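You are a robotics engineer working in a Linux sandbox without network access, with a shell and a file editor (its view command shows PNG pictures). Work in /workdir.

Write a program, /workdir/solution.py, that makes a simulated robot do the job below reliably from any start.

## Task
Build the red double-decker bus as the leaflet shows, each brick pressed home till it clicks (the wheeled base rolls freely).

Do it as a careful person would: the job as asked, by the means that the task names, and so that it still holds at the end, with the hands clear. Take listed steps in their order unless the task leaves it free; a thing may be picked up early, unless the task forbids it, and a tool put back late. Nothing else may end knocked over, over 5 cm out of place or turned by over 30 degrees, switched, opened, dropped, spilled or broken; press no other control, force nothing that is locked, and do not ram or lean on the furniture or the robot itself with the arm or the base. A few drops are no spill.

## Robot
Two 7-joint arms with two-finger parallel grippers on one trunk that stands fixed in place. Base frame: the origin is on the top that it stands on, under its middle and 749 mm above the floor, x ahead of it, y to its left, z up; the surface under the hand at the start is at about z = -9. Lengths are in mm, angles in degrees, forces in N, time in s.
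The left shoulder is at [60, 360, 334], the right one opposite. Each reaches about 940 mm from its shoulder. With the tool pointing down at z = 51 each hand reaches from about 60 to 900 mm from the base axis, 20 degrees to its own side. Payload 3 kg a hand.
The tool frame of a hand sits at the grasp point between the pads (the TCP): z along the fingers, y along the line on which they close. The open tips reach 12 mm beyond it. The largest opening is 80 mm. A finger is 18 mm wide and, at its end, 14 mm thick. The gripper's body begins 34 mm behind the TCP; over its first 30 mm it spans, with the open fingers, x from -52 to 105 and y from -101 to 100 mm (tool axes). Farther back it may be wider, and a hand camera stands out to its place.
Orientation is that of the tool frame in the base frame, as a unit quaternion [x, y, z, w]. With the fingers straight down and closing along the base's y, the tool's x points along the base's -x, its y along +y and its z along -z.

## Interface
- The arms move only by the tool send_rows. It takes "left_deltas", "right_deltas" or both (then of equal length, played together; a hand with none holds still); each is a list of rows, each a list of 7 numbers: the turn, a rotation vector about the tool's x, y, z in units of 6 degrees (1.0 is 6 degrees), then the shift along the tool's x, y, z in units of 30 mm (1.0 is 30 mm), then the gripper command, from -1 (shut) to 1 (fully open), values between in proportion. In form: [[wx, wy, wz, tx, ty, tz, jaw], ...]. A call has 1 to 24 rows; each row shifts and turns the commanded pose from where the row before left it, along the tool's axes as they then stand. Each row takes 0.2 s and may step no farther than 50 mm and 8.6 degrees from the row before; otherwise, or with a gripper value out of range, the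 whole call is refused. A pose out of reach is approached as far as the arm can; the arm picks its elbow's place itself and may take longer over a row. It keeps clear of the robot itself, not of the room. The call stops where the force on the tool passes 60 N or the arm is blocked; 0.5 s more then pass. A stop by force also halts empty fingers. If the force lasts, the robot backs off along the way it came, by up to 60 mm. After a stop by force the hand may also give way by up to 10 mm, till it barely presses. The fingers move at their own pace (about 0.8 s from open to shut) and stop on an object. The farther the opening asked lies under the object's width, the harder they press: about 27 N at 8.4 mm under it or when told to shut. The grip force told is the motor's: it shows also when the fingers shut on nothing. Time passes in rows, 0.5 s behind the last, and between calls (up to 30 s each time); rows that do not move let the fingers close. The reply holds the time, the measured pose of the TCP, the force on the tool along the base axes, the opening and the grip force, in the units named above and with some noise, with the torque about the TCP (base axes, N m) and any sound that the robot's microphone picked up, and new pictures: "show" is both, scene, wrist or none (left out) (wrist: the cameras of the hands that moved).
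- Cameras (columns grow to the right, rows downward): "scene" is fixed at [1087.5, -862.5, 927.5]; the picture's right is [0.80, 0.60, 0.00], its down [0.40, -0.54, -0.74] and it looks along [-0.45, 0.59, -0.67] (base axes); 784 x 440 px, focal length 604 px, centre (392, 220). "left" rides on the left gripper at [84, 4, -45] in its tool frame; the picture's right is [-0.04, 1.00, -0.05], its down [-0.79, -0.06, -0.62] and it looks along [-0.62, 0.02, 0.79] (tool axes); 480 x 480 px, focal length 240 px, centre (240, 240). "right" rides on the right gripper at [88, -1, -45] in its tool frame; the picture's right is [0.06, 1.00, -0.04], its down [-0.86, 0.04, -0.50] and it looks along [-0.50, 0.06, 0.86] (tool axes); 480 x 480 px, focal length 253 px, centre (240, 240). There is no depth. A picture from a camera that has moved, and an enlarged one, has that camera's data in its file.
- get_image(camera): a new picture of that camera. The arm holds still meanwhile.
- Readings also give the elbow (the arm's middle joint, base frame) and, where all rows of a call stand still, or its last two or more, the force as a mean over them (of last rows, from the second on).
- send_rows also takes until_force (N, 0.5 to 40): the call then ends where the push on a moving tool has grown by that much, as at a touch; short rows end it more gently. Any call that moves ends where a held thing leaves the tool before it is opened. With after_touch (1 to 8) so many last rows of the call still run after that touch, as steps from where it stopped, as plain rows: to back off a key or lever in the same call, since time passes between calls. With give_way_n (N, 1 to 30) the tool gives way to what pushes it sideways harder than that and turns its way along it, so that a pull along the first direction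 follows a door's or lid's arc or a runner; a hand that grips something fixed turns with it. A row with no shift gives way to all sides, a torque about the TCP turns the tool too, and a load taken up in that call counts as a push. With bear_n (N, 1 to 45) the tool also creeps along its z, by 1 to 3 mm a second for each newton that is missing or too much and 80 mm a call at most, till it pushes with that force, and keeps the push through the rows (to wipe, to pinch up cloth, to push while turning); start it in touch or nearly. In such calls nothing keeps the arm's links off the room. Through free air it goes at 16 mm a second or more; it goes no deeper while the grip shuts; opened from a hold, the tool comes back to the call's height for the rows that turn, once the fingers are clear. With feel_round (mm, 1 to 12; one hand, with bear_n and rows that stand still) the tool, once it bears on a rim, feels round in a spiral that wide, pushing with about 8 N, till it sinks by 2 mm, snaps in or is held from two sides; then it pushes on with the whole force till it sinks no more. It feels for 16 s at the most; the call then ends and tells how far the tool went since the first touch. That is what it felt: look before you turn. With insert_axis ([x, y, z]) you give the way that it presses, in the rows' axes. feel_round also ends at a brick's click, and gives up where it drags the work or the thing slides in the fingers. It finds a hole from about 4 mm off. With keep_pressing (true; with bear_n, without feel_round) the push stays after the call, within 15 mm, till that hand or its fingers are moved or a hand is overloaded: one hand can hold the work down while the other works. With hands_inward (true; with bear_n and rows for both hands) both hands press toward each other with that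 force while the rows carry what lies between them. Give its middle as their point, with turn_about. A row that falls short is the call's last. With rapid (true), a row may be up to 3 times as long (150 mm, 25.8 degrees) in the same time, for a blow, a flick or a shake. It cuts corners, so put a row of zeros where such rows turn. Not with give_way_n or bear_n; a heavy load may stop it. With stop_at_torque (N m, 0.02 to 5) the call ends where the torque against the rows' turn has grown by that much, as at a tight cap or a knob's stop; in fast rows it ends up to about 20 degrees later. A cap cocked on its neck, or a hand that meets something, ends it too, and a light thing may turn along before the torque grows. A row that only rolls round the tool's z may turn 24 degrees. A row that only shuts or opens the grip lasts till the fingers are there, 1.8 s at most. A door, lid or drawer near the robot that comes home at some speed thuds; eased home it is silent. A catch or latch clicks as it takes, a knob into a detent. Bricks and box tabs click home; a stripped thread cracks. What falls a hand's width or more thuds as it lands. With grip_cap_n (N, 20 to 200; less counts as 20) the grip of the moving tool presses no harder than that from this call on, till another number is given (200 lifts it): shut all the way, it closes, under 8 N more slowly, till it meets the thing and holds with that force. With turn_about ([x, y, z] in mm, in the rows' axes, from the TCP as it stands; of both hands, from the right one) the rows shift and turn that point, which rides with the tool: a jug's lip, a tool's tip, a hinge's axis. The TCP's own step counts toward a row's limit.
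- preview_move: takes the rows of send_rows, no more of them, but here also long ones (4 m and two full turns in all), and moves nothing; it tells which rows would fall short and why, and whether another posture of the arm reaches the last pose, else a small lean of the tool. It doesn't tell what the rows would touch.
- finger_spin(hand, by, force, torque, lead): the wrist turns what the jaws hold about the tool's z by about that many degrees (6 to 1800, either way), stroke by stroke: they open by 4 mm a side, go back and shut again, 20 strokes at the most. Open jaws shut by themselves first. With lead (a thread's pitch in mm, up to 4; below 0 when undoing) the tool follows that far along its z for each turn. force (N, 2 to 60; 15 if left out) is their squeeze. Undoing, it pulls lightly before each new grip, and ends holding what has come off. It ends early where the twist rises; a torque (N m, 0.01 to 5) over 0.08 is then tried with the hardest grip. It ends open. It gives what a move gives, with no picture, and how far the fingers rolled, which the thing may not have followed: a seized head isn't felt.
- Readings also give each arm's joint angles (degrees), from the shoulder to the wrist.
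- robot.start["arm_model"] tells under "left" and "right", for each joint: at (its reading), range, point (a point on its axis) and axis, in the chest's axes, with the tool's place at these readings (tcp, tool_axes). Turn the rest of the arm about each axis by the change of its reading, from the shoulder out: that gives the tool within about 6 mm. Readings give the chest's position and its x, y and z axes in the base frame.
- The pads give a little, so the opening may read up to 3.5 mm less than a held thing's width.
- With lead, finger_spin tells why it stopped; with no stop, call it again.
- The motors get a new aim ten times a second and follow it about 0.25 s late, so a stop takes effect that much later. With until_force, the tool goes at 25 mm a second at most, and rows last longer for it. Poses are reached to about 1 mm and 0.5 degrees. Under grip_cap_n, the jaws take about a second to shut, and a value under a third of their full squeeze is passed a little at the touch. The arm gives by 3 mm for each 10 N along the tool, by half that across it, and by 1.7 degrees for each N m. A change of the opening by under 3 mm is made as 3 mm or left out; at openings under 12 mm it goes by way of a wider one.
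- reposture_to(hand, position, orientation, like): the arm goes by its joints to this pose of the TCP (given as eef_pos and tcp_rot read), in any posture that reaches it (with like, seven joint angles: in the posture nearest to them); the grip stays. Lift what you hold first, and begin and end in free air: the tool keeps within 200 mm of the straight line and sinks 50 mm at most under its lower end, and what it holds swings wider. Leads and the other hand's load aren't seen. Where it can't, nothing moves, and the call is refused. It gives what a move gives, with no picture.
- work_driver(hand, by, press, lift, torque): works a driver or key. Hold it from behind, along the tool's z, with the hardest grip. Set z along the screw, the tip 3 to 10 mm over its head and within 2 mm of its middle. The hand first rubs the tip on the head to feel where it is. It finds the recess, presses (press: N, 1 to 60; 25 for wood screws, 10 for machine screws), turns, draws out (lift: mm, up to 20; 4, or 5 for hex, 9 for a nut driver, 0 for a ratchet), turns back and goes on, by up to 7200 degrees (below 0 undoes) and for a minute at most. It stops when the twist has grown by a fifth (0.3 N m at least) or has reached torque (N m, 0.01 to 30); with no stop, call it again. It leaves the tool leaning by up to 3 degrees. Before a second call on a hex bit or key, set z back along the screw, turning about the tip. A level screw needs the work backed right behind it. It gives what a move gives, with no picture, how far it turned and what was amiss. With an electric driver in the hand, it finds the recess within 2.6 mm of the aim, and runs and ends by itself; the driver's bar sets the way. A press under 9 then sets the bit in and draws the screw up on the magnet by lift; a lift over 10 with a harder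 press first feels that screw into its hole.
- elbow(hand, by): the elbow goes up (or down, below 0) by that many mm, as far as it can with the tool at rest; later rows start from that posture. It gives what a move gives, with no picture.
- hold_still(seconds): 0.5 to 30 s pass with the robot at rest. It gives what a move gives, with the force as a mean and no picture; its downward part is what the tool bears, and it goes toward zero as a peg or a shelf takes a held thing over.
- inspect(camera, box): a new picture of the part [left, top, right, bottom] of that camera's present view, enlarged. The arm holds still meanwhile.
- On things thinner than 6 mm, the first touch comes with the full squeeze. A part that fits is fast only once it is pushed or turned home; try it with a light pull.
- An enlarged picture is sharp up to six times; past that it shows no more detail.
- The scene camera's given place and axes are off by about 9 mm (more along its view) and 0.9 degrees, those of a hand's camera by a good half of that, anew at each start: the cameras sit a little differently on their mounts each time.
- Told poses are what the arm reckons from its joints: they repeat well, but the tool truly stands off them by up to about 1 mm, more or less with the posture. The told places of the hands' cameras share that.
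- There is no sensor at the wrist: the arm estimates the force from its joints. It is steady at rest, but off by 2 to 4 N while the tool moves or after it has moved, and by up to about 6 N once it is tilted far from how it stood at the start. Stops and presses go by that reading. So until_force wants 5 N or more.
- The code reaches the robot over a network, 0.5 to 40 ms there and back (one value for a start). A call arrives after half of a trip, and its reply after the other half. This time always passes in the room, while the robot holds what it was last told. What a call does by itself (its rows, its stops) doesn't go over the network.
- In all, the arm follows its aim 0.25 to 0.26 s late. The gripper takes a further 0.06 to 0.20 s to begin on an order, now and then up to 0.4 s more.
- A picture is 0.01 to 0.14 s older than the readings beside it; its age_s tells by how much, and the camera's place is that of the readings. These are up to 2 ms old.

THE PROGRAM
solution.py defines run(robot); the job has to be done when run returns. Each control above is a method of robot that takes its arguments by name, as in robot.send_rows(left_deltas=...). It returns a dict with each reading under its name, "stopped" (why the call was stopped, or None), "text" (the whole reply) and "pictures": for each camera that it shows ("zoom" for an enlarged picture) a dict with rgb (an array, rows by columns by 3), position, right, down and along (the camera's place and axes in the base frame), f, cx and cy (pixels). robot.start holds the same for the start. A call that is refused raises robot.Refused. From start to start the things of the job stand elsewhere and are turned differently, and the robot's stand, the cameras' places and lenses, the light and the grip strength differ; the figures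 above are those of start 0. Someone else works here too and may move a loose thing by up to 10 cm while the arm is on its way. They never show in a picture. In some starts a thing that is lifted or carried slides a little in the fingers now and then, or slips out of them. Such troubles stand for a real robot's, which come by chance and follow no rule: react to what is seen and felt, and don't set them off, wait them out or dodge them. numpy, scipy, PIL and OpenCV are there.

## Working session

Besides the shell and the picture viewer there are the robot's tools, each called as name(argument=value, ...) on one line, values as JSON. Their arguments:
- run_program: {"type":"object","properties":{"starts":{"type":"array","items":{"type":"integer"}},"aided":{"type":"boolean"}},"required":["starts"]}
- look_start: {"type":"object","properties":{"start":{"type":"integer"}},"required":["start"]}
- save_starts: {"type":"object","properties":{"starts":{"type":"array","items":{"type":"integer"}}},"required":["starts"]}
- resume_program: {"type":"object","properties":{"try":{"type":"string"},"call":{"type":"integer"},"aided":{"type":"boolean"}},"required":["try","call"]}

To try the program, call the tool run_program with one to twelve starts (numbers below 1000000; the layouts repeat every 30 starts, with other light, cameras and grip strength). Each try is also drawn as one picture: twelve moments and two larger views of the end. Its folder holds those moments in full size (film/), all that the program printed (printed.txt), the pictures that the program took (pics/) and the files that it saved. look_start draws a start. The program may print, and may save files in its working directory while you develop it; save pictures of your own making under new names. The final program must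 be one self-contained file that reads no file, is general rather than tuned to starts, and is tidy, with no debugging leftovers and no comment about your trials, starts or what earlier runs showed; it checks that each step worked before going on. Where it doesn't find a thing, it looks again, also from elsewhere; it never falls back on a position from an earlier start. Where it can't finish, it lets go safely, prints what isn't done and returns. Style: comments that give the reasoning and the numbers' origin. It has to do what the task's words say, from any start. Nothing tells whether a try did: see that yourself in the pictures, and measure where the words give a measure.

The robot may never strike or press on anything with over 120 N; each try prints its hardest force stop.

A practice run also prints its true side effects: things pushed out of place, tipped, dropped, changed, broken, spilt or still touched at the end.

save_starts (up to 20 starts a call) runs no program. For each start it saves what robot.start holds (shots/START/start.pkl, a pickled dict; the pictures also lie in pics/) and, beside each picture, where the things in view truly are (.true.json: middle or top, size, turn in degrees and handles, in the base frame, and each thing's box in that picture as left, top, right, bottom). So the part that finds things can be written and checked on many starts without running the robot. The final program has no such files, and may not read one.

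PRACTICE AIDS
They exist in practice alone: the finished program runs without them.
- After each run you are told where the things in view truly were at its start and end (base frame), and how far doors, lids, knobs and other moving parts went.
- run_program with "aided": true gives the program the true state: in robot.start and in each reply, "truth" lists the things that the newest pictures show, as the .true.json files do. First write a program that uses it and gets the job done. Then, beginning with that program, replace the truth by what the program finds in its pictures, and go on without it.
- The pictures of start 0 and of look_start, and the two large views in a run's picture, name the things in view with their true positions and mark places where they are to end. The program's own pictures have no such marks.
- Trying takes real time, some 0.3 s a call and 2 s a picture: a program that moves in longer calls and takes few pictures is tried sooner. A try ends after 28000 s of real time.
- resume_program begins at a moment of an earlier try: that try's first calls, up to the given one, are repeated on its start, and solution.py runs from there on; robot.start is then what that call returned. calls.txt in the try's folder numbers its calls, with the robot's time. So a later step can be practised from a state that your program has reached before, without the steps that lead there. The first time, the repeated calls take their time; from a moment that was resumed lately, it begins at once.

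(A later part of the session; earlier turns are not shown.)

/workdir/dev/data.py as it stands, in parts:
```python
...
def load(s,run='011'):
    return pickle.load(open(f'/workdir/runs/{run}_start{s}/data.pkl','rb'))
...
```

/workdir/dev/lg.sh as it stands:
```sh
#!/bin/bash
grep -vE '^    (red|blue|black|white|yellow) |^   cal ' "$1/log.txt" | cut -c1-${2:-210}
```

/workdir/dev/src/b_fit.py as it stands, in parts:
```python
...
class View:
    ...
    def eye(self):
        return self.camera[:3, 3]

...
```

```bash
cd /workdir && cut -c1-220 runs/017_start11/log.txt
```

```text
start left [530. 247. 357.] roll [59.] q [  6. -12.   7. 128.   2.  64.  12.] elbow [ 72. 348. 660.] t 0.0
start right [ 639. -173.  330.] roll [-63.] q [ 13.  10.   6. 105.  -1.  64.  19.] elbow [ 193. -322.  630.] t 0.0
park left [400. 490. 380.] roll [24.] q [ -7. -36. -12. 145.  -8.  70. -14.] elbow [-60. 363. 638.] t 4.5
park right [ 400. -491.  380.] roll [-24.] q [ -5. -36. -14. 145.  -9.  71. -13.] elbow [ -63. -370.  637.] t 8.3
move None right [530. 218. 148.] roll [66.] q [  42.   48.   13.   75.  -11.   59. -105.] elbow [ 262. -154.  487.] t 15.0
move None right [ 544. -382.  224.] roll [-29.] q [ 13.  -2. -16. 138.  -0.  44. -16.] elbow [ 132. -366.  653.] t 20.3
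move None right [ 623. -218.  193.] roll [114.] q [  17.   16.   -3.  120.    1.   45. -160.] elbow [ 219. -315.  616.] t 25.4
move None right [572. 105. 210.] roll [63.] q [  41.   32.    2.   91.   -2.   57. -107.] elbow [ 238. -203.  558.] t 28.8
park right [ 402. -491.  380.] roll [-24.] q [  2. -36. -20. 144. -12.  72. -10.] elbow [ -64. -393.  634.] t 33.9
move None right [659. -70. 195.] roll [20.] q [ 30.  29.  -5.  99.   2.  52. -66.] elbow [ 257. -254.  572.] t 38.5
move None right [ 656. -217.  158.] roll [-8.] q [ 26.  24. -13. 113.   8.  43. -42.] elbow [ 251. -288.  589.] t 40.8
move None right [ 679. -125.  206.] roll [123.] q [  11.   28.   11.  100.   -6.   53. -164.] elbow [ 271. -303.  577.] t 45.6
move None right [593. 198. 237.] roll [47.] q [ 42.  49.   7.  58.  -6.  73. -90.] elbow [ 270. -156.  478.] t 49.1
park right [ 403. -491.  380.] roll [-24.] q [  1. -36. -19. 144. -12.  71. -10.] elbow [ -64. -390.  635.] t 55.4
move None right [ 484. -396.  164.] roll [-68.] q [  4.  -3.  -9. 151.  -1.  32.  24.] elbow [ 125. -368.  654.] t 58.5
move None right [ 584. -119.  243.] roll [-22.] q [ 18.  11.   7. 119.  -2.  51. -22.] elbow [ 189. -307.  629.] t 61.6
move None right [559. 145. 225.] roll [-139.] q [46. 35. -1. 85.  1. 61. 93.] elbow [ 232. -182.  547.] t 65.4
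move None right [562. 197. 220.] roll [-93.] q [43. 44.  7. 71. -5. 66. 50.] elbow [ 255. -163.  507.] t 67.9
park right [ 402. -490.  382.] roll [-24.] q [  9. -39. -25. 144. -16.  72.  -6.] elbow [ -72. -415.  628.] t 74.2
move None right [525. 111. 167.] roll [7.] q [ 46.  30.  -1. 101.   1.  49. -52.] elbow [ 221. -193.  565.] t 79.5
move None right [ 535. -304.  255.] roll [-87.] q [ 30.  -6. -23. 138.  -3.  48.  44.] elbow [ 110. -369.  657.] t 84.1
move None right [485. 234. 210.] roll [-30.] q [ 54.  40.   0.  78.  -0.  62. -15.] elbow [ 214. -145.  525.] t 89.0
move None right [ 533. -199.  181.] roll [95.] q [  16.    5.    2.  137.   -0.   38. -140.] elbow [ 166. -325.  641.] t 93.2
park right [ 400. -490.  379.] roll [-24.] q [-17. -35.  -4. 145.  -2.  70. -19.] elbow [ -51. -332.  640.] t 98.1
time: 98.9
left_eef_pos: [400.2, 490.0, 380.2]
left_tcp_rot: [0.0, 1.0, 0.001, 0.001]
left_wrist_force: [0.8, -1.0, 0.6]
left_wrist_torque: [0.3, 0.15, 0.21]
left_opening: 80.1
left_grasp_force: 0.0
left_joint angles: [-6.7, -35.7, -12.1, 144.7, -7.5, 70.5, -14.1]
left_elbow: [-60.1, 363.2, 638.1]
right_eef_pos: [400.1, -490.2, 379.3]
right_tcp_rot: [0.0, 1.0, 0.001, 0.001]
right_wrist_force: [-2.3, 3.2, 1.3]
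right_wrist_torque: [-0.1, -0.2, 0.07]
right_opening: 80.1
right_grasp_force: 0.1
right_joint angles: [-16.7, -35.0, -3.7, 145.0, -2.1, 69.9, -19.0]
right_elbow: [-50.9, -332.1, 640.0]
ri
ELBOW right [ 400. -490.  379.] roll [-24.] q [-17. -35.  -4. 145.  -2.  70. -19.] elbow [ -51. -332.  640.] t 98.9
move None right [ 579. -152.  179.] roll [-66.] q [  2.  15.  20. 125.  -7.  42.  26.] elbow [ 215. -327.  619.] t 102.7
move None right [ 622. -112.  158.] roll [77.] q [ -14.   31.   41.  112.  -28.   47. -104.] elbow [ 283. -361.  573.] t 107.6
move None right [662.  -7. 235.] roll [-29.] q [ 11.  34.  24.  88. -15.  61.  -8.] elbow [ 287. -282.  555.] t 111.4
move None right [ 549. -149.  233.] roll [-31.] q [ -1.   5.  24. 128.  -3.  47. -12.] elbow [ 164. -327.  642.] t 113.9
park right [ 400. -490.  379.] roll [-24.] q [-22. -35.   1. 145.   1.  70. -22.] elbow [ -43. -315.  641.] t 117.4
move None right [ 636. -236.  140.] roll [109.] q [   4.   22.    8.  119.   -5.   39. -151.] elbow [ 255. -334.  595.] t 122.8
move None right [540. 103. 200.] roll [-49.] q [45. 28. -1. 99.  1. 53.  3.] elbow [ 219. -204.  573.] t 127.1
move None right [507. 222. 254.] roll [9.] q [ 44.  38.  12.  75.  -8.  67. -50.] elbow [ 235. -167.  531.] t 130.1
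move None right [592. 150. 251.] roll [99.] q [  28.   41.   22.   73.  -15.   69. -137.] elbow [ 278. -206.  522.] t 133.4
park right [ 401. -491.  379.] roll [-24.] q [-19. -35.  -2. 145.  -1.  70. -20.] elbow [ -47. -327.  641.] t 139.8
move None right [618.  22. 207.] roll [113.] q [  21.   31.   16.   95.  -10.   56. -152.] elbow [ 267. -258.  565.] t 146.5
move None right [498.  46. 149.] roll [-129.] q [ 60.  24. -18. 117.  10.  41.  77.] elbow [ 181. -201.  592.] t 154.2
move None right [511. 175. 172.] roll [93.] q [  32.   38.   22.   90.  -17.   55. -128.] elbow [ 261. -198.  534.] t 161.8
move None right [ 651. -360.  140.] roll [122.] q [  -9.   23.    9.  118.   -5.   40. -164.] elbow [ 258. -377.  593.] t 166.7
park right [ 399. -488.  380.] roll [-25.] q [-26. -36.   4. 145.   3.  70. -23.] elbow [ -43. -304.  639.] t 171.9
move None right [ 622. -181.  145.] roll [-104.] q [-10.  25.  29. 118. -18.  42.  71.] elbow [ 263. -357.  590.] t 175.8
move None right [692.   5. 145.] roll [146.] q [  -9.   64.   61.   77.  -56.   71. -166.] elbow [ 369. -338.  436.] t 184.0
move None right [ 511. -340.  212.] roll [-6.] q [-109.   15.  111.  144.  -21.   43.  -24.] elbow [ 115. -438.  646.] t 190.3
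move None right [592.  50. 149.] roll [106.] q [-110.  -41.  142.   97.   30.   53. -169.] elbow [ 196. -138.  531.] t 195.2
park right [ 399. -490.  382.] roll [-24.] q [-142.   54.  135.  142.  -36.   83.   12.] elbow [ -78. -543.  567.] t 201.6
time: 202.9
left_eef_pos: [400.2, 490.1, 380.2]
left_tcp_rot: [0.0, 1.0, 0.001, 0.001]
left_wrist_force: [0.5, -0.2, -0.2]
left_wrist_torque: [0.13, 0.13, 0.17]
left_opening: 80.1
left_grasp_force: 0.1
left_joint angles: [-6.8, -35.7, -12.0, 144.7, -7.5, 70.5, -14.1]
left_elbow: [-60.1, 363.2, 638.1]
right_eef_pos: [399.2, -489.2, 381.7]
right_tcp_rot: [-0.002, 1.0, -0.002, 0.001]
right_wrist_force: [-1.9, 0.7, -1.7]
right_wrist_torque: [0.1, -0.23, -0.08]
right_opening: 80.1
right_grasp_force: 0.0
right_joint angles: [-163.1, 41.8, 148.9, 144.0, -21.1, 74.4, -1.6]
right_elbow: [-79.0, -447.0,
ELBOW right [ 399. -489.  382.] roll [-24.] q [-163.   42.  149.  144.  -21.   74.   -2.] elbow [ -79. -447.  617.] t 202.9
move None right [497. -26. 256.] roll [-98.] q [-101.   -7.  137.  124.    6.   51.   48.] elbow [ 133. -272.  640.] t 207.2
move None right [ 657. -365.  181.] roll [-23.] q [-139.  -26.  136.  115.   24.   48.  -38.] elbow [ 243. -276.  591.] t 211.0
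move None right [ 571. -237.  182.] roll [103.] q [-127.  -12.  141.  131.   10.   40. -155.] elbow [ 177. -291.  631.] t 215.7
move None right [584. -20. 139.] roll [121.] q [-115.  -32.  146.  110.   25.   45. -182.] elbow [ 199. -174.  564.] t 218.5
park right [ 402. -491.  380.] roll [-24.] q [-142.   53.  134.  142.  -35.   82.   11.] elbow [ -75. -539.  571.] t 225.0
move None right [ 643. -228.  164.] roll [59.] q [-49.  50.  70. 112. -55.  62. -70.] elbow [ 289. -505.  517.] t 229.1
move None right [ 621. -318.  235.] roll [70.] q [-70.  44.  83. 119. -50.  65. -82.] elbow [ 216. -546.  553.] t 231.1
move None right [523. -61. 192.] roll [-63.] q [-29.  25.  64. 124. -31.  48.  39.] elbow [ 243. -377.  604.] t 235.0
move None right [ 531. -203.  152.] roll [-69.] q [-44.  18.  61. 137. -27.  37.  43.] elbow [ 208. -404.  622.] t 237.1
park right [ 400. -490.  380.] roll [-24.] q [-51. -39.  25. 144.  16.  72. -36.] elbow [  -2. -230.  627.] t 240.5
time: 242.2
left_eef_pos: [400.2, 489.9, 380.2]
left_tcp_rot: [0.0, 1.0, 0.0, 0.001]
left_wrist_force: [-0.5, 1.2, -0.3]
left_wrist_torque: [0.04, 0.13, 0.05]
left_opening: 80.1
left_grasp_force: 0.0
left_joint angles: [-6.8, -35.7, -12.0, 144.7, -7.4, 70.5, -14.1]
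left_elbow: [-60.1, 363.2, 638.1]
right_eef_pos: [400.2, -490.4, 379.1]
right_tcp_rot: [-0.001, 1.0, 0.0, 0.0]
right_wrist_force: [-1.6, 0.5, -1.0]
right_wrist_torque: [0.13, -0.02, 0.11]
right_opening: 80.1
right_grasp_force: 0.1
right_joint angles: [-20.0, -34.8, -0.8, 144.9, -0.5, 69.9, -20.6]
right_elbow: [-46.0, -322.0, 641.1]

REPOSTURE right [ 400. -490.  379.] roll [-24.] q [-20. -35.  -1. 145.  -0.  70. -21.] elbow [ -46. -322.  641.] t 242.2
move None left [690.  32. 149.] roll [52.] q [20. 40.  9. 87. -8. 53. 11.] elbow [306. 255. 521.] t 247.2
move None left [501.  12. 180.] roll [146.] q [ 39.  14.  -1. 124.   1.  42. 101.] elbow [184. 262. 620.] t 250.5
move None left [647. -97. 166.] roll [6.] q [ 24.  47.  19.  74. -17.  61. -31.] elbow [308. 217. 491.] t 255.3
move None left [700. 226. 213.] roll [-23.] q [ -4.  26.  18. 102. -10.  54. -62.] elbow [272. 350. 582.] t 258.6
park left [399. 490. 379.] roll [24.] q [-24. -35.   3. 145.   2.  70. -23.] elbow [-43. 310. 640.] t 262.3
move None left [ 487. -172.  255.] roll [-22.] q [ 22.  32.  36.  91. -20.  63. -56.] elbow [250. 230. 566.] t 268.6
move None left [717.  72. 244.] roll [-94.] q [  -2.   40.   36.   80.  -24.   67. -126.] elbow [318. 323. 531.] t 272.2
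move None left [513. 120. 212.] roll [95.] q [ 11.   4.  17. 133.  -2.  43.  52.] elbow [153. 317. 644.] t 278.7
move None left [610. -38. 186.] roll [-129.] q [  -0.   41.   45.   94.  -32.   59. -155.] elbow [312. 304. 534.] t 286.3
park left [398. 490. 379.] roll [24.] q [-52. -40.  26. 145.  17.  73. -36.] elbow [ -1. 225. 625.] t 293.2
move None left [546. 202. 130.] roll [-58.] q [-25.  18.  42. 135. -22.  34. -88.] elbow [226. 378. 615.] t 297.6
move None left [ 610. -144.  167.] roll [-106.] q [  13.   56.   45.   73.  -39.   67. -133.] elbow [332. 235. 464.] t 301.1
move None left [606.  70. 234.] roll [-9.] q [ -4.  22.  35. 109. -15.  54. -45.] elbow [241. 327. 603.] t 305.0
move None left [575. 122. 246.] roll [-144.] q [ -33.   17.   60.  120.  -19.   53. -176.] elbow [211. 372. 624.] t 309.6
park left [401. 490. 381.] roll [24.] q [-75. -50.  43. 142.  32.  80. -50.] elbow [ 62. 151. 585.] t 316.5
move None left [ 676. -128.  164.] roll [-89.] q [-122.  -64.  141.   52.   36.   73. -146.] elbow [271. 125. 416.] t 322.8
move None left [ 609. -191.  220.] roll [104.] q [-107.  -67.  117.   53.   56.   84.   41.] elbow [218.  88. 422.] t 329.2
move None left [676.  76. 182.] roll [64.] q [-107.  -55.  116.   93.   53.   68.   -9.] elbow [211. 115. 488.] t 332.4
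move None left [514. 167. 149.] roll [41.] q [-80. -36. 105. 135.  50.  47. -38.] elbow [104. 148. 579.] t 334.9
park left [401. 489. 381.] roll [24.] q [-68. -46.  38. 143.  27.  77. -46.] elbow [ 39. 174. 602.] t 338.3
time: 339.7
left_eef_pos: [401.0, 489.6, 380.7]
left_tcp_rot: [0.004, 1.0, 0.0, -0.001]
left_wrist_force: [-0.7, 1.1, 0.1]
left_wrist_torque: [0.17, 0.02, 0.08]
left_opening: 80.1
left_grasp_force: 0.2
left_joint angles: [-38.5, -36.0, 15.1, 144.4, 9.3, 71.0, -29.7]
left_elbow: [-21.9, 268.0, 637.0]
left hand out of reach, approached as far as the arm can: row 1
right_eef_pos: [400.2, -490.2, 379.3]
right_tcp_rot: [-0.001, 1.0, 0.0, 0.0]
right_wrist_force: [-0.9, 1.7, -1.3]
right_wrist_torque: [-0.01, 0.1, -0.06]
right_opening: 80.1
right_grasp_force: 0.1
right_joint angles: [-20.0, -34.9, -0.
ELBOW left [401. 490. 381.] roll [24.] q [-38. -36.  15. 144.   9.  71. -30.] elbow [-22. 268. 637.] t 339.7
move None left [ 542. -116.  207.] roll [89.] q [  5.  40.  49.  94. -34.  61.  64.] elbow [300. 275. 539.] t 345.1
move None left [491.  47. 174.] roll [120.] q [-14.  17.  50. 130. -20.  41.  89.] elbow [215. 334. 620.] t 347.4
move None left [694. 186. 223.] roll [123.] q [-18.  31.  38. 100. -22.  57.  92.] elbow [282. 377. 573.] t 350.4
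move None left [612. -27. 232.] roll [81.] q [ -6.  38.  50.  94. -33.  63.  55.] elbow [303. 320. 549.] t 353.1
park left [401. 491. 380.] roll [24.] q [-45. -37.  20. 144.  13.  72. -33.] elbow [-11. 249. 633.] t 357.8
move None left [ 524. -266.  183.] roll [-128.] q [  31.   62.   43.   56.  -39.   75. -159.] elbow [293. 152. 430.] t 365.3
move None left [612. -85. 232.] roll [33.] q [ 23.  36.  20.  84. -13.  62.  -4.] elbow [275. 236. 546.] t 371.6
move None left [ 542. -161.  243.] roll [-119.] q [  13.   43.   46.   83.  -32.   68. -147.] elbow [296. 243. 527.] t 376.9
move None left [ 584. -160.  202.] roll [-124.] q [  16.   51.   43.   74.  -35.   68. -152.] elbow [316. 229. 488.] t 378.5
park left [401. 491. 378.] roll [24.] q [-48. -38.  23. 144.  15.  72. -35.] elbow [ -4. 239. 631.] t 385.4
move None left [666. 198. 250.] roll [92.] q [-33.  29.  55. 106. -28.  60.  65.] elbow [260. 410. 587.] t 389.3
move None left [ 664. -119.  131.] roll [-20.] q [  8.  70.  58.  61. -56.  74. -45.] elbow [359. 246. 399.] t 393.9
move None left [567. 144. 159.] roll [104.] q [-31.  26.  54. 125. -31.  43.  80.] elbow [250. 395. 597.] t 398.6
move None left [639. 249. 191.] roll [-17.] q [-53.  42.  70. 115. -48.  59. -32.] elbow [264. 499. 548.] t 402.5
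park left [400. 490. 381.] roll [24.] q [-141.   54.  134.  142.  -36.   84.   13.] elbow [-75. 548. 565.] t 405.9
move None left [ 558. -157.  144.] roll [100.] q [-105.  -50.  142.   83.   33.   59.   38.] elbow [184. 101. 489.] t 412.3
move None left [640. 180. 256.] roll [15.] q [-122.  -20.  135.  111.   17.   56.  -42.] elbow [194. 253. 612.] t 415.9
move None left [576. 132. 251.] roll [-53.] q [-115.  -11.  137.  121.    9.   52. -104.] elbow [161. 275. 633.] t 419.0
move None left [650. 104. 161.] roll [-5.] q [-119.  -36.  138.  104.   30.   52.  -69.] elbow [224. 181. 553.] t 421.3
park left [400. 491. 379.] roll [24.] q [-141.   54.  134.  142.  -36.   83.   12.] elbow [-76. 547. 565.] t 425.6
time: 426.8
left_eef_pos: [400.4, 490.4, 379.0]
left_tcp_rot: [0.002, 1.0, -0.002, 0.0]
left_wrist_force: [1.3, 0.1, -1.0]
left_wrist_torque: [0.19, 0.13, 0.3]
left_opening: 80.1
left_grasp_force: 0.0
left_joint angles: [-158.7, 43.2, 145.1, 143.7, -23.6, 75.3, 0.5]
left_elbow: [-79.1, 465.1, 611.0]
left hand out of reach, approached as far as the arm can: row 1
right_eef_pos: [400.2, -490.4, 379.3]
right_tcp_rot: [-0.001, 1.0, 0.0, 0.0]
right_wrist_force: [-1.3, -0.9, -3.0]
right_wrist_torque: [0.26, 0.08, 0.11]
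right_opening: 80.1
right_grasp_force: 0.0
right_joint angles: [-19.9, -34.9, -0.
ELBOW left [400. 490. 379.] roll [24.] q [-159.   43.  145.  144.  -24.   75.    0.] elbow [-79. 465. 611.] t 426.8
move None left [568.  17. 185.] roll [-141.] q [ -27.   50.   72.  109.  -55.   64. -153.] elbow [327. 408. 517.] t 434.1
move None left [656. 207. 190.] roll [142.] q [ -8.  23.  23. 112. -12.  48. 105.] elbow [255. 353. 596.] t 443.4
move None left [ 499. -219.  213.] roll [-102.] q [  12.   59.   64.   77.  -53.   76. -122.] elbow [327. 226. 465.] t 452.4
move None left [ 499. -222.  175.] roll [-85.] q [  14.   60.   60.   77.  -52.   72. -106.] elbow [329. 218. 454.] t 454.1
park left [396. 490. 377.] roll [24.] q [-141.   56.  134.  143.  -37.   84.   13.] elbow [-79. 551. 560.] t 460.4
move None left [ 619. -160.  169.] roll [47.] q [-115.  -56.  143.   66.   32.   68.  -11.] elbow [229. 108. 455.] t 466.7
move None left [510.  47. 243.] roll [41.] q [-86. -13. 120. 124.  14.  51. -14.] elbow [124. 247. 634.] t 469.4
move None left [608.  91. 140.] roll [-59.] q [-119.  -31.  143.  113.   26.   44. -121.] elbow [209. 191. 570.] t 473.0
move None left [ 643. -139.  189.] roll [-121.] q [-117.  -56.  142.   62.   33.   71. -180.] elbow [242. 117. 455.] t 476.1
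park left [402. 492. 377.] roll [24.] q [-77. -50.  44. 142.  33.  81. -52.] elbow [ 69. 147. 581.] t 482.8
time: 485.2
left_eef_pos: [401.7, 492.0, 376.9]
left_tcp_rot: [0.003, 1.0, -0.005, 0.002]
left_wrist_force: [0.4, 0.4, -0.1]
left_wrist_torque: [0.11, 0.08, 0.12]
left_opening: 80.1
left_grasp_force: 0.1
left_joint angles: [-20.2, -34.4, -1.1, 144.9, 0.0, 69.4, -21.5]
left_elbow: [-44.0, 323.0, 640.9]
right_eef_pos: [400.1, -490.3, 379.3]
right_tcp_rot: [-0.001, 1.0, 0.0, 0.0]
right_wrist_force: [-0.3, 0.5, -1.1]
right_wrist_torque: [0.15, 0.14, 0.06]
right_opening: 80.1
right_grasp_force: 0.1
right_joint angles: [-19.8, -34.9, -1.0, 144.9, -0.6, 69.9, -20.5]
right_elbow: [-47.1, -322.9, 640.0
REPOSTURE left [402. 492. 377.] roll [24.] q [-20. -34.  -1. 145.   0.  69. -22.] elbow [-44. 323. 641.] t 485.2
```

```bash
cd /workdir && cat > dev/fk.py <<'E'
import pickle, numpy as np, re
from scipy.spatial.transform import Rotation as R
from scipy.optimize import least_squares
np.set_printoptions(precision=1, suppress=True, linewidth=200)
s=pickle.load(open('/workdir/shots/0/start.pkl','rb'))
def fk(side,q,all=False):
    m=s['arm_model'][side];T=np.eye(4);pts=[]
    for a,p,ax,v in zip(m['at'],m['point'],m['axis'],q):
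        pts.append(T[:3,:3]@p+T[:3,3]+[0,0,334])
        M=np.eye(4);M[:3,:3]=R.from_rotvec(np.array(ax)*(v-a),degrees=True).as_matrix();M[:3,3]=p-M[:3,:3]@p;T=T@M
    E=np.eye(4);E[:3,:3]=np.array(m['tool_axes']).T;E[:3,3]=m['tcp'];E=T@E;E[2,3]+=334
    return (E,np.array(pts)) if all else E
def ik(side,T,like):
    f=lambda q:np.r_[(fk(side,q)-T)[:3,3],200*(fk(side,q)-T)[:3,:3].ravel(),0.01*(q-like)]
    return least_squares(f,like).x
if __name__=='__main__':
  for l in open('/workdir/runs/017_start11/log.txt'):
    if l.startswith(('move','park')):
        side='left' if 'left' in l else 'right';o=1 if side=='left' else -1
        g=[np.array(x.split(),float) for x in re.findall(r'\[([^\]]*)\]',l)]
        q=g[2]
        if abs(q[2])<20: continue
        T=fk(side,q);b=np.degrees(np.arctan2(T[1,3]-360*o,T[0,3]-60))
        like=np.array([-o*b,q[1]*np.cos(np.radians(q[2])),0,q[3],0,q[5],-45+o*g[1][0]])
        p=ik(side,T,like)
        d=np.array([(fk(side,q+(p-q)*t)-T)[:3,3] for t in np.linspace(0,1,11)])
        print(side,g[0],q,p,d[np.linalg.norm(d,axis=1).argmax()])
E
python dev/fk.py | awk 'NR%2==0'
```

```text
right [ 402. -490.  382.] [  9. -39. -25. 144. -16.  72.  -6.] [-20.7 -35.   -0.1 144.5   0.3  69.7 -20.8] [-2.5  0.7  6.7]
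right [ 579. -152.  179.] [  2.  15.  20. 125.  -7.  42.  26.] [ 21.7  14.1   0.1 125.1   0.6  41.7  20.7] [-0.7 -0.3 -2.2]
right [662.  -7. 235.] [ 11.  34.  24.  88. -15.  61.  -8.] [ 30.1  31.7   0.1  88.3   0.   59.8 -16.4] [-1.9 -0.1 -6.9]
right [592. 150. 251.] [  28.   41.   22.   73.  -15.   69. -137.] [  43.1   39.     0.1   73.3    0.2   67.9 -144.4] [-1.6 -0.3 -6.1]
right [ 622. -181.  145.] [-10.  25.  29. 118. -18.  42.  71.] [ 18.3  21.9  -0.  118.5  -0.1  40.3  59. ] [-3.3 -0.4 -8. ]
right [ 511. -340.  212.] [-109.   15.  111.  144.  -21.   43.  -24.] [  2.9  -5.7   0.  144.7  -0.2  40.5 -39.2] [-22.4  -5.9 -63.4]
right [ 399. -490.  382.] [-142.   54.  135.  142.  -36.   83.   12.] [-21.1 -35.4   0.1 144.7  -0.3  69.8 -21. ] [ -47.3   26.3 -230.3]
right [ 657. -365.  181.] [-139.  -26.  136.  115.   24.   48.  -38.] [ -0.5  19.1  -0.  115.9  -0.2  44.8 -22. ] [ 12.5   9.2 218.6]
right [584. -20. 139.] [-115.  -32.  146.  110.   25.   45. -182.] [  33.1   26.9    0.1  111.     0.2   41.7 -166.1] [  8.1  16.8 312.4]
right [ 643. -228.  164.] [-49.  50.  70. 112. -55.  62. -70.] [  12.7   21.5   -0.1  116.    -0.3   43.5 -103.5] [-46.6  14.5 -82.3]
right [523. -61. 192.] [-29.  25.  64. 124. -31.  48.  39.] [ 33.   11.2  -0.  125.5  -0.3  42.5  17.9] [-13.1  -4.5 -39. ]
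right [ 400. -490.  380.] [-51. -39.  25. 144.  16.  72. -36.] [-21.3 -35.    0.1 144.5  -0.3  69.7 -21.2] [-2.3  1.2  6.7]
left [717.  72. 244.] [  -2.   40.   36.   80.  -24.   67. -126.] [  24.3   34.6   -0.    80.8    0.3   63.9 -138.5] [ -5.1  -1.6 -17. ]
left [398. 490. 379.] [-52. -40.  26. 145.  17.  73. -36.] [-21.2 -35.6   0.2 145.6   0.   70.3 -20.4] [-2.4 -1.3  7.2]
left [ 610. -144.  167.] [  13.   56.   45.   73.  -39.   67. -133.] [  42.3   45.9    0.2   74.9    0.4   59.7 -151. ] [-16.7   0.3 -31.4]
left [575. 122. 246.] [ -33.   17.   60.  120.  -19.   53. -176.] [  24.5    8.8   -0.   120.6   -0.5   50.8 -188.8] [ -5.2   1.1 -23.6]
left [ 676. -128.  164.] [-122.  -64.  141.   52.   36.   73. -146.] [  39.1   57.7   -0.1   53.6   -0.2   68.1 -133.8] [-177.4  161.6  755.7]
left [676.  76. 182.] [-107.  -55.  116.   93.   53.   68.   -9.] [24.4 32.2  0.1 96.4  0.4 52.1 19.1] [-56.3   3.3 443.8]
left [401. 489. 381.] [-68. -46.  38. 143.  27.  77. -46.] [-20.9 -35.1   0.1 144.5  -0.2  70.  -21. ] [-7.2 -3.9 19.2]
left [491.  47. 174.] [-14.  17.  50. 130. -20.  41.  89.] [ 36.1  10.8   0.  130.6  -0.   38.9  75. ] [ -4.9   3.3 -15.8]
left [612. -27. 232.] [ -6.  38.  50.  94. -33.  63.  55.] [34.6 27.1 -0.3 95.6 -0.9 56.7 36.5] [-12.1  -1.1 -33.7]
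left [ 524. -266.  183.] [  31.   62.   43.   56.  -39.   75. -159.] [  53.2   54.1   -0.2   57.8   -0.3   68.9 -172.8] [-13.5   1.4 -25.1]
left [ 542. -161.  243.] [  13.   43.   46.   83.  -32.   68. -147.] [  46.8   33.6   -0.1   84.4   -0.    62.4 -163.8] [-11.1   0.6 -29.5]
left [401. 491. 378.] [-48. -38.  23. 144.  15.  72. -35.] [-20.4 -34.7  -0.2 144.5   0.2  69.9 -21.5] [-1.9 -0.9  5.6]
left [ 664. -119.  131.] [  8.  70.  58.  61. -56.  74. -45.] [ 38.3  54.2   0.   64.1  -0.   61.3 -65.1] [-34.8  -7.2 -49.3]
left [639. 249. 191.] [-53.  42.  70. 115. -48.  59. -32.] [ 10.2  17.1  -0.1 118.2  -0.8  44.8 -62.1] [-33.7 -10.7 -72.8]
left [ 558. -157.  144.] [-105.  -50.  142.   83.   33.   59.   38.] [46.7 42.5 -0.2 84.5 -0.3 53.5 55.2] [-47.9  46.6 549.5]
left [576. 132. 251.] [-115.  -11.  137.  121.    9.   52. -104.] [ 23.3   8.1  -0.  121.1  -0.5  51.5 -97.3] [ 4.7 -5.  85.4]
left [400. 491. 379.] [-141.   54.  134.  142.  -36.   83.   12.] [-20.7 -34.7  -0.1 144.6  -0.   69.8 -21.3] [ -48.9  -26.4 -227.2]
left [656. 207. 190.] [ -8.  23.  23. 112. -12.  48. 105.] [ 13.7  21.3  -0.  112.2  -0.1  47.2  97.2] [-1.5  0.1 -4.6]
left [ 499. -222.  175.] [  14.   60.   60.   77.  -52.   72. -106.] [  52.9   41.5   -0.    80.1    0.1   58.5 -129.7] [-35.1   3.5 -58.3]
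left [ 619. -160.  169.] [-115.  -56.  143.   66.   32.   68.  -11.] [42.6 49.6 -0.3 67.3 -0.3 63.4  2.7] [-107.7  109.6  648.6]
left [608.  91. 140.] [-119.  -31.  143.  113.   26.   44. -121.] [  26.    25.1   -0.1  114.    -0.4   40.5 -103.8] [ 13.4 -19.2 288.5]
left [402. 492. 377.] [-77. -50.  44. 142.  33.  81. -52.] [-20.7 -33.9  -0.4 144.2   0.4  70.1 -21.9] [-11.   -6.4  29.5]
```

```bash
cd /workdir && dev/lg.sh runs/016_start0 170 | grep -E 'ADD|load mark|bus mark|stage|pressed|CHECK|SETBACK|stopped|base mark' | sed -n 1,110p
```

```text
   load mark 0.87 [ 0.04 -0.64  0.13 -0.1   0.05 -0.21] sd [0.12 0.02 0.07 0.1  0.06 0.05]
   load mark 0.84 [ 0.55  0.15 -0.11  0.49 -0.05 -0.11] sd [0.04 0.13 0.06 0.13 0.11 0.19]
   load mark 0.78 [-0.26  0.11 -0.32 -0.7  -0.17  0.06] sd [0.04 0.14 0.07 0.14 0.13 0.2 ]
   examine right black 2x10 base mark 0.73 change [-3.39 -1.69 -0.14 -1.15 -0.29  0.27] z -0.93 tilt 0.42
   load mark 0.7 [ 0.23 -0.09  0.16 -0.08 -0.05  0.07] sd [0.08 0.04 0.06 0.22 0.07 0.05]
   examine right black 2x10 base mark 0.69 change [-0.65 -0.06 -0.12  0.06 -0.16  0.11] z -0.12 tilt 0.17
ADD 1 red 2x4 brick [437.22 110.72  -0.35] 170.2 cpu 44.06
   load mark 0.86 [-0.   -0.5  -0.04  0.01  0.01 -0.47] sd [0.13 0.03 0.06 0.11 0.06 0.07]
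   bus mark 0.79 [ 1.44  0.32 -1.92 -0.09  0.11 -0.19] sd [0.05 0.04 0.14 0.18 0.16 0.07]
     stage [ 0.29  0.1  -5.67  0.   -0.04 -0.1 ]
   pressed 0 click True [ 0.33  0.11  0.03  0.07 -0.13 -0.1 ] [-1.  -0.6  1.6]
   examine left black 2x10 base mark 0.76 change [ 0.27 -0.09 -0.06 -0.05  0.2  -0.32] z -2.1 tilt 0.18
   CHECK True [-0.04  0.53  0.69  0.46  0.23 -0.01]
ADD 2 red 2x4 brick [552.26 224.82  -0.35] 201.8 cpu 45.31
   load mark 0.88 [ 0.79 -0.57  0.04  0.15 -0.3  -0.13] sd [0.13 0.03 0.06 0.11 0.07 0.07]
   bus mark 0.81 [-0.05  0.65  0.33  0.05  0.02  0.04] sd [0.04 0.08 0.13 0.17 0.13 0.08]
     stage [ 0.61  0.06 -6.59  0.1  -0.08 -0.12]
   pressed 0 click True [ 0.41  0.11 -0.19 -0.13  0.04 -0.12] [-0.7 -2.   1.6]
   examine left black 2x10 base mark 0.76 change [-0.33 -0.71 -0.37 -0.11 -0.08  0.08] z -2.13 tilt 0.17
   CHECK True [ 0.3   0.11 -0.04  0.39 -0.6   0.21]
ADD 3 yellow 2x2 brick [365.63 -81.83  -0.35] 235.5 cpu 46.63
   load mark 0.9 [-0.23  0.23  0.11 -0.11  0.12  0.17] sd [0.16 0.03 0.08 0.14 0.11 0.16]
   bus mark 0.8 [-1.34 -0.49  1.89  0.08  0.01  0.24] sd [0.04 0.03 0.1  0.17 0.1  0.06]
     stage [ 0.59 -0.32 -5.8  -0.3  -0.15 -0.01]
     stage [ 0.58 -0.32 -5.6   0.08  0.11 -0.01]
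     stage [-0.76  0.69 -5.91  0.14  0.02 -0.01]
     stage [-0.33 -0.21 -5.71  0.08  0.11 -0.01]
   pressed 0 click True [ 0.53 -0.1  -0.    0.05 -0.05 -0.01] [-1.4  0.7  1.4]
   examine right black 2x10 base mark 0.74 change [-0.84 -0.01 -0.14 -0.03  0.   -0.04] z -0.37 tilt 0.14
   CHECK True [-0.6   0.2   0.25  0.34  0.94 -0.24]
ADD 4 black 2x2 brick [ 473.33 -143.77   -0.35] 269.1 cpu 47.95
   load mark 0.8 [-0.04  0.12  0.15 -0.02 -0.12  0.05] sd [0.16 0.03 0.09 0.14 0.12 0.17]
   bus mark 0.77 [-0.19  0.43  0.58  0.03 -0.03  0.09] sd [0.23 0.23 0.34 0.17 0.17 0.19]
     stage [ 0.28 -0.08 -5.87  0.28 -0.28 -0.17]
   pressed 0 click True [ 1.13 -0.01  1.04  0.19 -0.34  0.08] [-0.5 -0.1  0.7]
   examine right black 2x10 base mark 0.71 change [-1.35 -0.23 -0.94 -0.13 -0.32 -0.14] z -0.73 tilt 0.32
   CHECK True [-1.02  1.19 -1.18  1.14  0.64  0.41]
ADD 5 blue 2x4 brick [ 608.72 -213.34   -0.35] 293.9 cpu 49.32
   load mark 0.84 [ 0.27  0.21 -0.01 -0.07  0.11  0.13] sd [0.15 0.03 0.08 0.12 0.08 0.07]
   bus mark 0.77 [ 0.28 -0.12  0.22  0.17  0.34  0.13] sd [0.11 0.15 0.25 0.13 0.11 0.13]
     stage [ 0.29  0.12 -5.27  0.02 -0.09  0.17]
   pressed 0 click True [ 1.41  0.56 -0.47  0.15 -0.28  0.17] [-0.6  0.6  0.4]
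   examine right black 2x10 base mark 0.76 change [-0.95 -0.03  0.34 -0.14 -0.27 -0.24] z -0.17 tilt 0.25
   CHECK True [-0.02 -0.69  1.06 -0.13  0.26  0.13]
ADD 6 blue 2x4 brick [688.61 215.64  -0.35] 319.6 cpu 50.83
SETBACK the blue 2x4 brick isn't where it was
ADD 6 blue 2x4 brick [407.42 177.58  -0.35] 342.6 cpu 63.08
   load mark 0.87 [ 0.17 -0.59  0.32 -0.08 -0.12  0.01] sd [0.13 0.03 0.06 0.11 0.07 0.07]
   bus mark 0.85 [ 2.8  -1.76  0.29 -0.28  0.24  0.08] sd [0.03 0.03 0.09 0.16 0.12 0.06]
     stage [-0.47  0.01 -6.11  0.16  0.26 -0.04]
   pressed 0 click True [-0.84 -0.19 -0.11  0.22  0.16 -0.04] [ 0.6 -0.8  0.4]
   examine left black 2x10 base mark 0.81 change [ 1.26 -0.21 -0.62  0.04 -0.2   0.19] z -2.59 tilt 0.2
   CHECK True [ 0.48 -0.3  -0.22 -0.5  -0.38  0.15]
ADD 7 white 2x3 plate [ 649.75 -325.7    -0.35] 384.1 cpu 64.56
      stopped 401.9 stopped in row 10 (right hand): the force on the tool changed by as much as was asked; the commanded pose now lies on the row's line, as far along as 
   load mark 0.78 [ 0.43  0.29  0.09 -0.03  0.02  0.12] sd [0.17 0.02 0.1  0.12 0.09 0.09]
   bus mark 0.71 [-0.64 -0.97  2.21 -0.13  0.1   0.15] sd [0.17 0.07 0.16 0.15 0.07 0.06]
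     stage [-0.37  0.15 -5.83 -0.03 -0.48  0.12]
   pressed 0 click False [ 0.01  0.03 -4.33 -0.   -0.32 -0.29] [-1.6 -0.9  1.4]
   load mark 0.79 [0.03 0.01 0.14 0.01 1.23 0.02] sd [0.18 0.02 0.1  0.12 0.08 0.09]
   bus mark 0.74 [-3.11 -0.07  0.37  0.01  0.14  0.1 ] sd [0.15 0.07 0.15 0.13 0.06 0.07]
   examine right black 2x10 base mark 0.74 change [ 0.32 -0.31 -0.24 -0.39 -0.46 -0.21] z -0.25 tilt 0.57
   load mark 0.81 [-0.15  0.02  0.08  0.09 -0.02  0.06] sd [0.17 0.02 0.09 0.12 0.08 0.09]
   bus mark 0.72 [0.45 0.04 0.09 0.39 0.44 0.2 ] sd [0.17 0.09 0.16 0.14 0.07 0.08]
     stage [ 0.13 -0.12 -5.64 -0.06 -0.47  0.05]
   pressed 2 click False [ 1.15 -0.03 -3.86  0.03 -0.4   0.14] [-0.8 -0.2  0.3]
   load mark 0.8 [ 0.19 -0.    0.03  0.15  0.84 -0.01] sd [0.18 0.02 0.09 0.11 0.08 0.09]
   bus mark 0.72 [-0.61  0.11 -0.27  0.01 -0.06  0.03] sd [0.18 0.09 0.17 0.15 0.08 0.08]
     stage [-0.43  0.28 -6.   -0.06  0.24  0.17]
   pressed 3 click True [ 0.35  0.15 -0.22  0.07  0.06  0.17] [-0.7 -0.4  1.6]
   examine right black 2x10 base mark 0.74 change [-1.58 -0.63  0.5  -0.34 -0.03  0.44] z 0.07 tilt 0.37
   CHECK True [ 0.26 -0.51  0.81  0.74  0.16 -0.05]
ADD 8 white 2x4 plate [ 551.95 -160.09   -0.35] 455.3 cpu 67.34
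      stopped 464.0 stopped in row 10 (right hand): the force on the tool changed by as much as was asked; the commanded pose now lies on the row's line, as far along as 
   load mark 0.81 [-0.    0.25  0.1  -0.    0.01  0.02] sd [0.16 0.02 0.1  0.12 0.08 0.06]
   bus mark 0.83 [ 0.2   0.   -0.23  0.28  0.09 -0.07] sd [0.06 0.07 0.14 0.14 0.08 0.08]
     stage [ 0.07  0.26 -6.35  0.09  0.34  0.  ]
   pressed 0 click True [ 0.94  0.13 -0.45  0.2  -0.   -0.16] [-0.8 -0.3  2.4]
   examine right black 2x10 base mark 0.75 change [-1.38 -0.4   0.26 -0.23 -0.06  0.13] z 0.1 tilt 0.32
   CHECK True [ 0.09  0.39 -0.21  0.68 -0.65 -0.38]
ADD 9 white 2x3 plate [ 478.49 -379.67   -0.35] 483.0 cpu 68.98
      stopped 492.4 stopped in row 10 (right hand): the force on the tool changed by as much as was asked; the commanded pose now lies on the row's line, as far along as 
   load mark 0.78 [ 0.12  0.31 -0.07 -0.    0.05  0.04] sd [0.17 0.02 0.1  0.12 0.09 0.09]
   bus mark 0.83 [ 0.15  0.04 -0.09  0.26  0.07  0.02] sd [0.04 0.03 0.1  0.17 0.11 0.05]
     stage [ 0.21 -0.16 -5.69 -0.34  0.15 -0.2 ]
   pressed 0 click True [ 1.09 -0.31  0.02 -0.18  0.12 -0.11] [-0.8  0.   1.4]
   examine right black 2x10 base mark 0.75 change [-1.52 -0.06 -0.12  0.12  0.04  0.14] z -0.11 tilt 0.1
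   CHECK True [ 0.63 -0.65 -0.57 -0.97 -0.09 -0.06]
ADD 10 red 2x4 brick [ 385.03 -180.23   -0.35] 513.2 cpu 70.67
   load mark 0.84 [ 0.24  0.24  0.11 -0.    0.01  0.21] sd [0.14 0.02 0.08 0.12 0.07 0.07]
   bus mark 0.78 [-0.19  0.08  0.26 -0.15 -0.05  0.08] sd [0.19 0.24 0.36 0.13 0.12 0.2 ]
     stage [ 0.45 -0.37 -5.74 -0.01  0.31  0.15]
   pressed 0 click False [ 0.52  0.14 -4.04 -0.1   0.24 -0.01] [-0.1 -0.2  2. ]
   load mark 0.83 [-0.04  0.02  0.12 -0.    0.16 -0.04] sd [0.14 0.03 0.08 0.12 0.07 0.07]
   bus mark 0.79 [ 0.06 -0.06  0.09  0.01  0.    0.02] sd [0.19 0.25 0.37 0.13 0.12 0.21]
     stage [-0.47 -0.27 -6.86  0.25 -0.06  0.05]
   pressed 1 click True [-0.05 -0.08  0.34  0.13 -0.29 -0.04] [-1.4 -0.5  4.7]
   examine right black 2x10 base mark 0.74 change [ 0.36 -0.59 -0.48 -0.19 -0.37 -0.19] z -0.23 tilt 0.43
   CHECK True [-0.22  0.69 -0.27  1.    0.02 -0.04]
ADD 11 red 2x4 brick [ 365.55 -317.     -0.35] 556.2 cpu 72.61
   load mark 0.84 [ 0.32  0.31 -0.02 -0.16 -0.08  0.  ] sd [0.15 0.02 0.08 0.12 0.07 0.07]
   bus mark 0.82 [ 0.11 -0.02  0.29  0.3   0.38  0.14] sd [0.05 0.08 0.14 0.17 0.13 0.08]
     stage [-0.39  0.06 -5.82 -0.2  -0.27  0.22]
   pressed 0 click True [ 0.19 -0.02  0.08 -0.27 -0.18  0.13] [-0.1 -0.3  1. ]
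   examine right black 2x10 base mark 0.73 change [-1.79  0.38 -0.44  0.14 -0.11  0.02] z -0.38 tilt 0.18
   CHECK True [ 0.35 -1.26 -1.31 -1.11  0.06 -0.14]
ADD 12 black 2x2 brick [ 381.87 -385.9    -0.35] 584.2 cpu 74.46
   load mark 0.84 [ 0.19  0.26 -0.61 -0.19 -0.02  0.03] sd [0.16 0.03 0.09 0.14 0.12 0.17]
   bus mark 0.8 [ 0.01  0.16  0.23 -0.14  0.12 -0.15] sd [0.04 0.03 0.11 0.17 0.1  0.06]
     stage [ 0.15  0.14 -6.   -0.05 -0.01  0.34]
```

```bash
cd /workdir && dev/lg.sh runs/016_start0 150 | awk '/^ADD 7 /,/^ADD 8 /' | grep -vE 'examine|marks' | cut -c1-110; dev/lg.sh runs/016_start0 150 | awk '/^ADD 10 /,/^ADD 11 /' | grep -E 'press|stage|heard' | cut -c1-90
```

```text
ADD 7 white 2x3 plate [ 649.75 -325.7    -0.35] 384.1 cpu 64.56
   hover right yaw 0 open 40.6 cost -7.25 mark 0.91 [ 0.68 -0.43 -0.13  0.06 -0.06  0.06]
      stopped 401.9 stopped in row 10 (right hand): the force on the tool changed by as much as was asked; the
   shut short -1.35 z 13.45 err [ 0.39 -0.3  -0.25] 30.7 26.8 [-1.1  0.7  1.1]
   load mark 0.78 [ 0.43  0.29  0.09 -0.03  0.02  0.12] sd [0.17 0.02 0.1  0.12 0.09 0.09]
   bus mark 0.71 [-0.64 -0.97  2.21 -0.13  0.1   0.15] sd [0.17 0.07 0.16 0.15 0.07 0.06]
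     stage [-0.37  0.15 -5.83 -0.03 -0.48  0.12]
     press [ 0.   0.1 -1. ] F [-0.6 -0.2  2.6] lead [ 0.  -0.1 -1.4] [ 0.03 -0.12  0.01]
     press [-0.1  0.4 -1.2] F [-1.7  0.1  7.2] lead [ 0.03 -0.5  -3.6 ] [-0.11 -0.21  0.03]
     press [-0.2  0.  -1.2] F [-1.6  0.6 13.8] lead [-0.58 -0.84 -6.  ] [-0.12  0.07 -0.01]
     press [ 0.1  0.5 -1.2] F [-2.8  0.7 17.5] lead [-1.49 -1.69 -8.4 ] [-0.15  0.07 -0.06]
     press [-0.2 -0.2 -1.2] F [-1.7  0.5 23.4] lead [ -2.19  -1.73 -10.8 ] [-0.17  0.17 -0.01]
     press [-0.3 -0.5 -1.5] F [-4.6  1.4 29.7] lead [ -2.72  -1.63 -12.9 ] [-0.18  0.13  0.01]
     press [-0.3 -0.4 -1.5] F [-1.1 -0.2 33.9] lead [ -3.61  -1.59 -15.3 ] [0.02 0.2  0.06]
     press [-0.1 -0.1 -1.5] F [-2.   0.1 38.4] lead [ -4.28  -2.02 -17.7 ] [0.03 0.17 0.06]
     press [-0.1 -0.1 -1.6] F [-2.4  0.2 45.1] lead [ -5.03  -2.35 -20.  ] [0.12 0.18 0.04]
     press [-0.2 -0.3 -1.6] F [-1.9  0.1 49.3] lead [ -5.72  -2.47 -22.4 ] [0.16 0.16 0.05]
   pressed 0 click False [ 0.01  0.03 -4.33 -0.   -0.32 -0.29] [-1.6 -0.9  1.4]
   load mark 0.79 [0.03 0.01 0.14 0.01 1.23 0.02] sd [0.18 0.02 0.1  0.12 0.08 0.09]
   bus mark 0.74 [-3.11 -0.07  0.37  0.01  0.14  0.1 ] sd [0.15 0.07 0.15 0.13 0.06 0.07]
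   load mark 0.81 [-0.15  0.02  0.08  0.09 -0.02  0.06] sd [0.17 0.02 0.09 0.12 0.08 0.09]
   bus mark 0.72 [0.45 0.04 0.09 0.39 0.44 0.2 ] sd [0.17 0.09 0.16 0.14 0.07 0.08]
     stage [ 0.13 -0.12 -5.64 -0.06 -0.47  0.05]
     press [-0.1  0.3 -1.5] F [-0.9  0.   1.7] lead [ 0.1 -0.3 -0.9] [ 0.16 -0.15  0.09]
     press [ 0.1  0.6 -1.6] F [-1.1  0.3  7.3] lead [-0.13 -0.84 -3.2 ] [ 0.06 -0.04  0.06]
     press [ 0.   0.3 -1.6] F [-2.3  1.  12. ] lead [-0.82 -1.41 -5.6 ] [0.03 0.05 0.03]
     press [-0.2 -0.6 -1.6] F [-2.8  1.2 19. ] lead [-1.48 -1.05 -8.  ] [-0.04  0.13  0.06]
     press [-0.2 -0.6 -1.6] F [-1.8  1.  23.3] lead [ -2.24  -0.84 -10.4 ] [-0.08  0.16  0.07]
     press [ 0.  -0.1 -1.6] F [-0.3  0.6 29.9] lead [ -3.08  -1.17 -12.8 ] [-0.11  0.19  0.12]
     press [ 0.3  0.7 -1.2] F [-1.3  0.6 34. ] lead [ -4.    -2.23 -15.6 ] [-0.13  0.19  0.08]
     press [ 0.1 -0.2 -1.8] F [-1.1  0.9 41.7] lead [ -4.78  -2.24 -17.4 ] [-0.08  0.32  0.07]
     press [-0.5 -1.  -1.9] F [-0.2  0.8 45.3] lead [ -4.98  -1.6  -19.7 ] [0.05 0.42 0.07]
     press [-0.4 -0.5 -1.9] F [ 0.4  0.3 49.7] lead [ -5.29  -1.62 -22.1 ] [0.02 0.31 0.06]
   pressed 2 click False [ 1.15 -0.03 -3.86  0.03 -0.4   0.14] [-0.8 -0.2  0.3]
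   load mark 0.8 [ 0.19 -0.    0.03  0.15  0.84 -0.01] sd [0.18 0.02 0.09 0.11 0.08 0.09]
   bus mark 0.72 [-0.61  0.11 -0.27  0.01 -0.06  0.03] sd [0.18 0.09 0.17 0.15 0.08 0.08]
     stage [-0.43  0.28 -6.   -0.06  0.24  0.17]
     press [ 0.2  0.1 -2.2] F [-0.5  0.4  1.3] lead [-0.2 -0.1 -0.2] [ 0.08 -0.13  0.35]
     press [ 0.1 -0.3 -2.6] F [0.4 0.4 4.8] lead [-0.32  0.27 -2.2 ] [ 0.05 -0.06  0.34]
     press [ 0.4  0.6 -2.9] F [-1.7  1.1 11.3] lead [-1.24 -0.77 -4.3 ] [-0.04 -0.18  0.32]
     press [ 0.2 -0.2 -3. ] F [-1.1  1.4 15.3] lead [-2.14 -0.73 -6.6 ] [-0.06 -0.16  0.24]
      heard click 449.5
     press [-0.1 -0.8 -5.9] F [ 3.4 -0.2 13.7] lead [-2.72 -0.23 -6.1 ] [-0.07 -0.2   0.36]
   pressed 3 click True [ 0.35  0.15 -0.22  0.07  0.06  0.17] [-0.7 -0.4  1.6]
   CHECK True [ 0.26 -0.51  0.81  0.74  0.16 -0.05]
ADD 8 white 2x4 plate [ 551.95 -160.09   -0.35] 455.3 cpu 67.34
     stage [ 0.45 -0.37 -5.74 -0.01  0.31  0.15]
     press [-0.4  0.1 -1.7] F [0.2 0.  1.5] lead [ 0.4 -0.1 -0.7] [0.07 0.07 0.17]
     press [ 0.2  1.1 -1.7] F [-3.1  1.   8.3] lead [ 0.14 -1.18 -3.1 ] [ 0.2  -0.13  0.21
     press [-0.1  0.3 -2.2] F [-2.3  1.  11.6] lead [-0.67 -1.56 -5.  ] [-0.27  0.02  0.07
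     press [-0.3  0.1 -2.2] F [-3.1 -0.4 20.3] lead [-1.25 -1.91 -7.4 ] [ 0.59 -0.27  0.25
     press [-0.8 -1.  -2. ] F [-2.9  1.9 26.7] lead [ -1.46  -1.36 -10.  ] [-0.42  0.34  0
     press [-0.5  0.1 -1.9] F [-0.7  0.5 25.2] lead [ -2.06  -1.85 -12.5 ] [ 0.42 -0.28  0
     press [-0.4  0.4 -1.9] F [-3.1  1.7 32.9] lead [ -2.42  -2.59 -14.9 ] [-0.48  0.2   0
     press [-0.5  0.2 -1.9] F [-1.8  1.  36.8] lead [ -2.96  -2.93 -17.3 ] [ 0.42 -0.11  0
     press [-0.7 -0.3 -2. ] F [-3.7  1.9 43.9] lead [ -3.16  -2.89 -19.6 ] [-0.49  0.22  0
     press [-0.6  0.  -2. ] F [-4.6  2.  52. ] lead [ -3.72  -3.15 -22.  ] [-0.38  0.24 -0
   pressed 0 click False [ 0.52  0.14 -4.04 -0.1   0.24 -0.01] [-0.1 -0.2  2. ]
     stage [-0.47 -0.27 -6.86  0.25 -0.06  0.05]
     press [ 0.2  0.2 -3.2] F [-0.1  0.6 -0.6] lead [-0.2 -0.2  0.8] [ 0.1  -0.04  0.13]
     press [-0.2  0.2 -4.1] F [-1.   0.9  2.2] lead [ 0.03 -0.29 -0.7 ] [0.11 0.06 0.14]
     press [-0.2  0.  -4.3] F [-2.4  1.3  8.2] lead [ 0.07 -0.14 -2.9 ] [0.11 0.07 0.07]
     press [-0.1  0.5 -4.5] F [-1.5  1.1 12.4] lead [-0.74 -0.91 -5.1 ] [0.07 0.07 0.03]
     press [-0.3 -0.3 -7. ] F [-1.5  0.6 12.7] lead [-1.22 -0.8  -5.  ] [0.16 0.04 0.08]
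      heard click 550.4
     press [-0.4 -0.4 -7.2] F [-0.7  0.3 17.3] lead [-1.65 -0.81 -7.2 ] [0.16 0.09 0.03]
   pressed 1 click True [-0.05 -0.08  0.34  0.13 -0.29 -0.04] [-1.4 -0.5  4.7]
```

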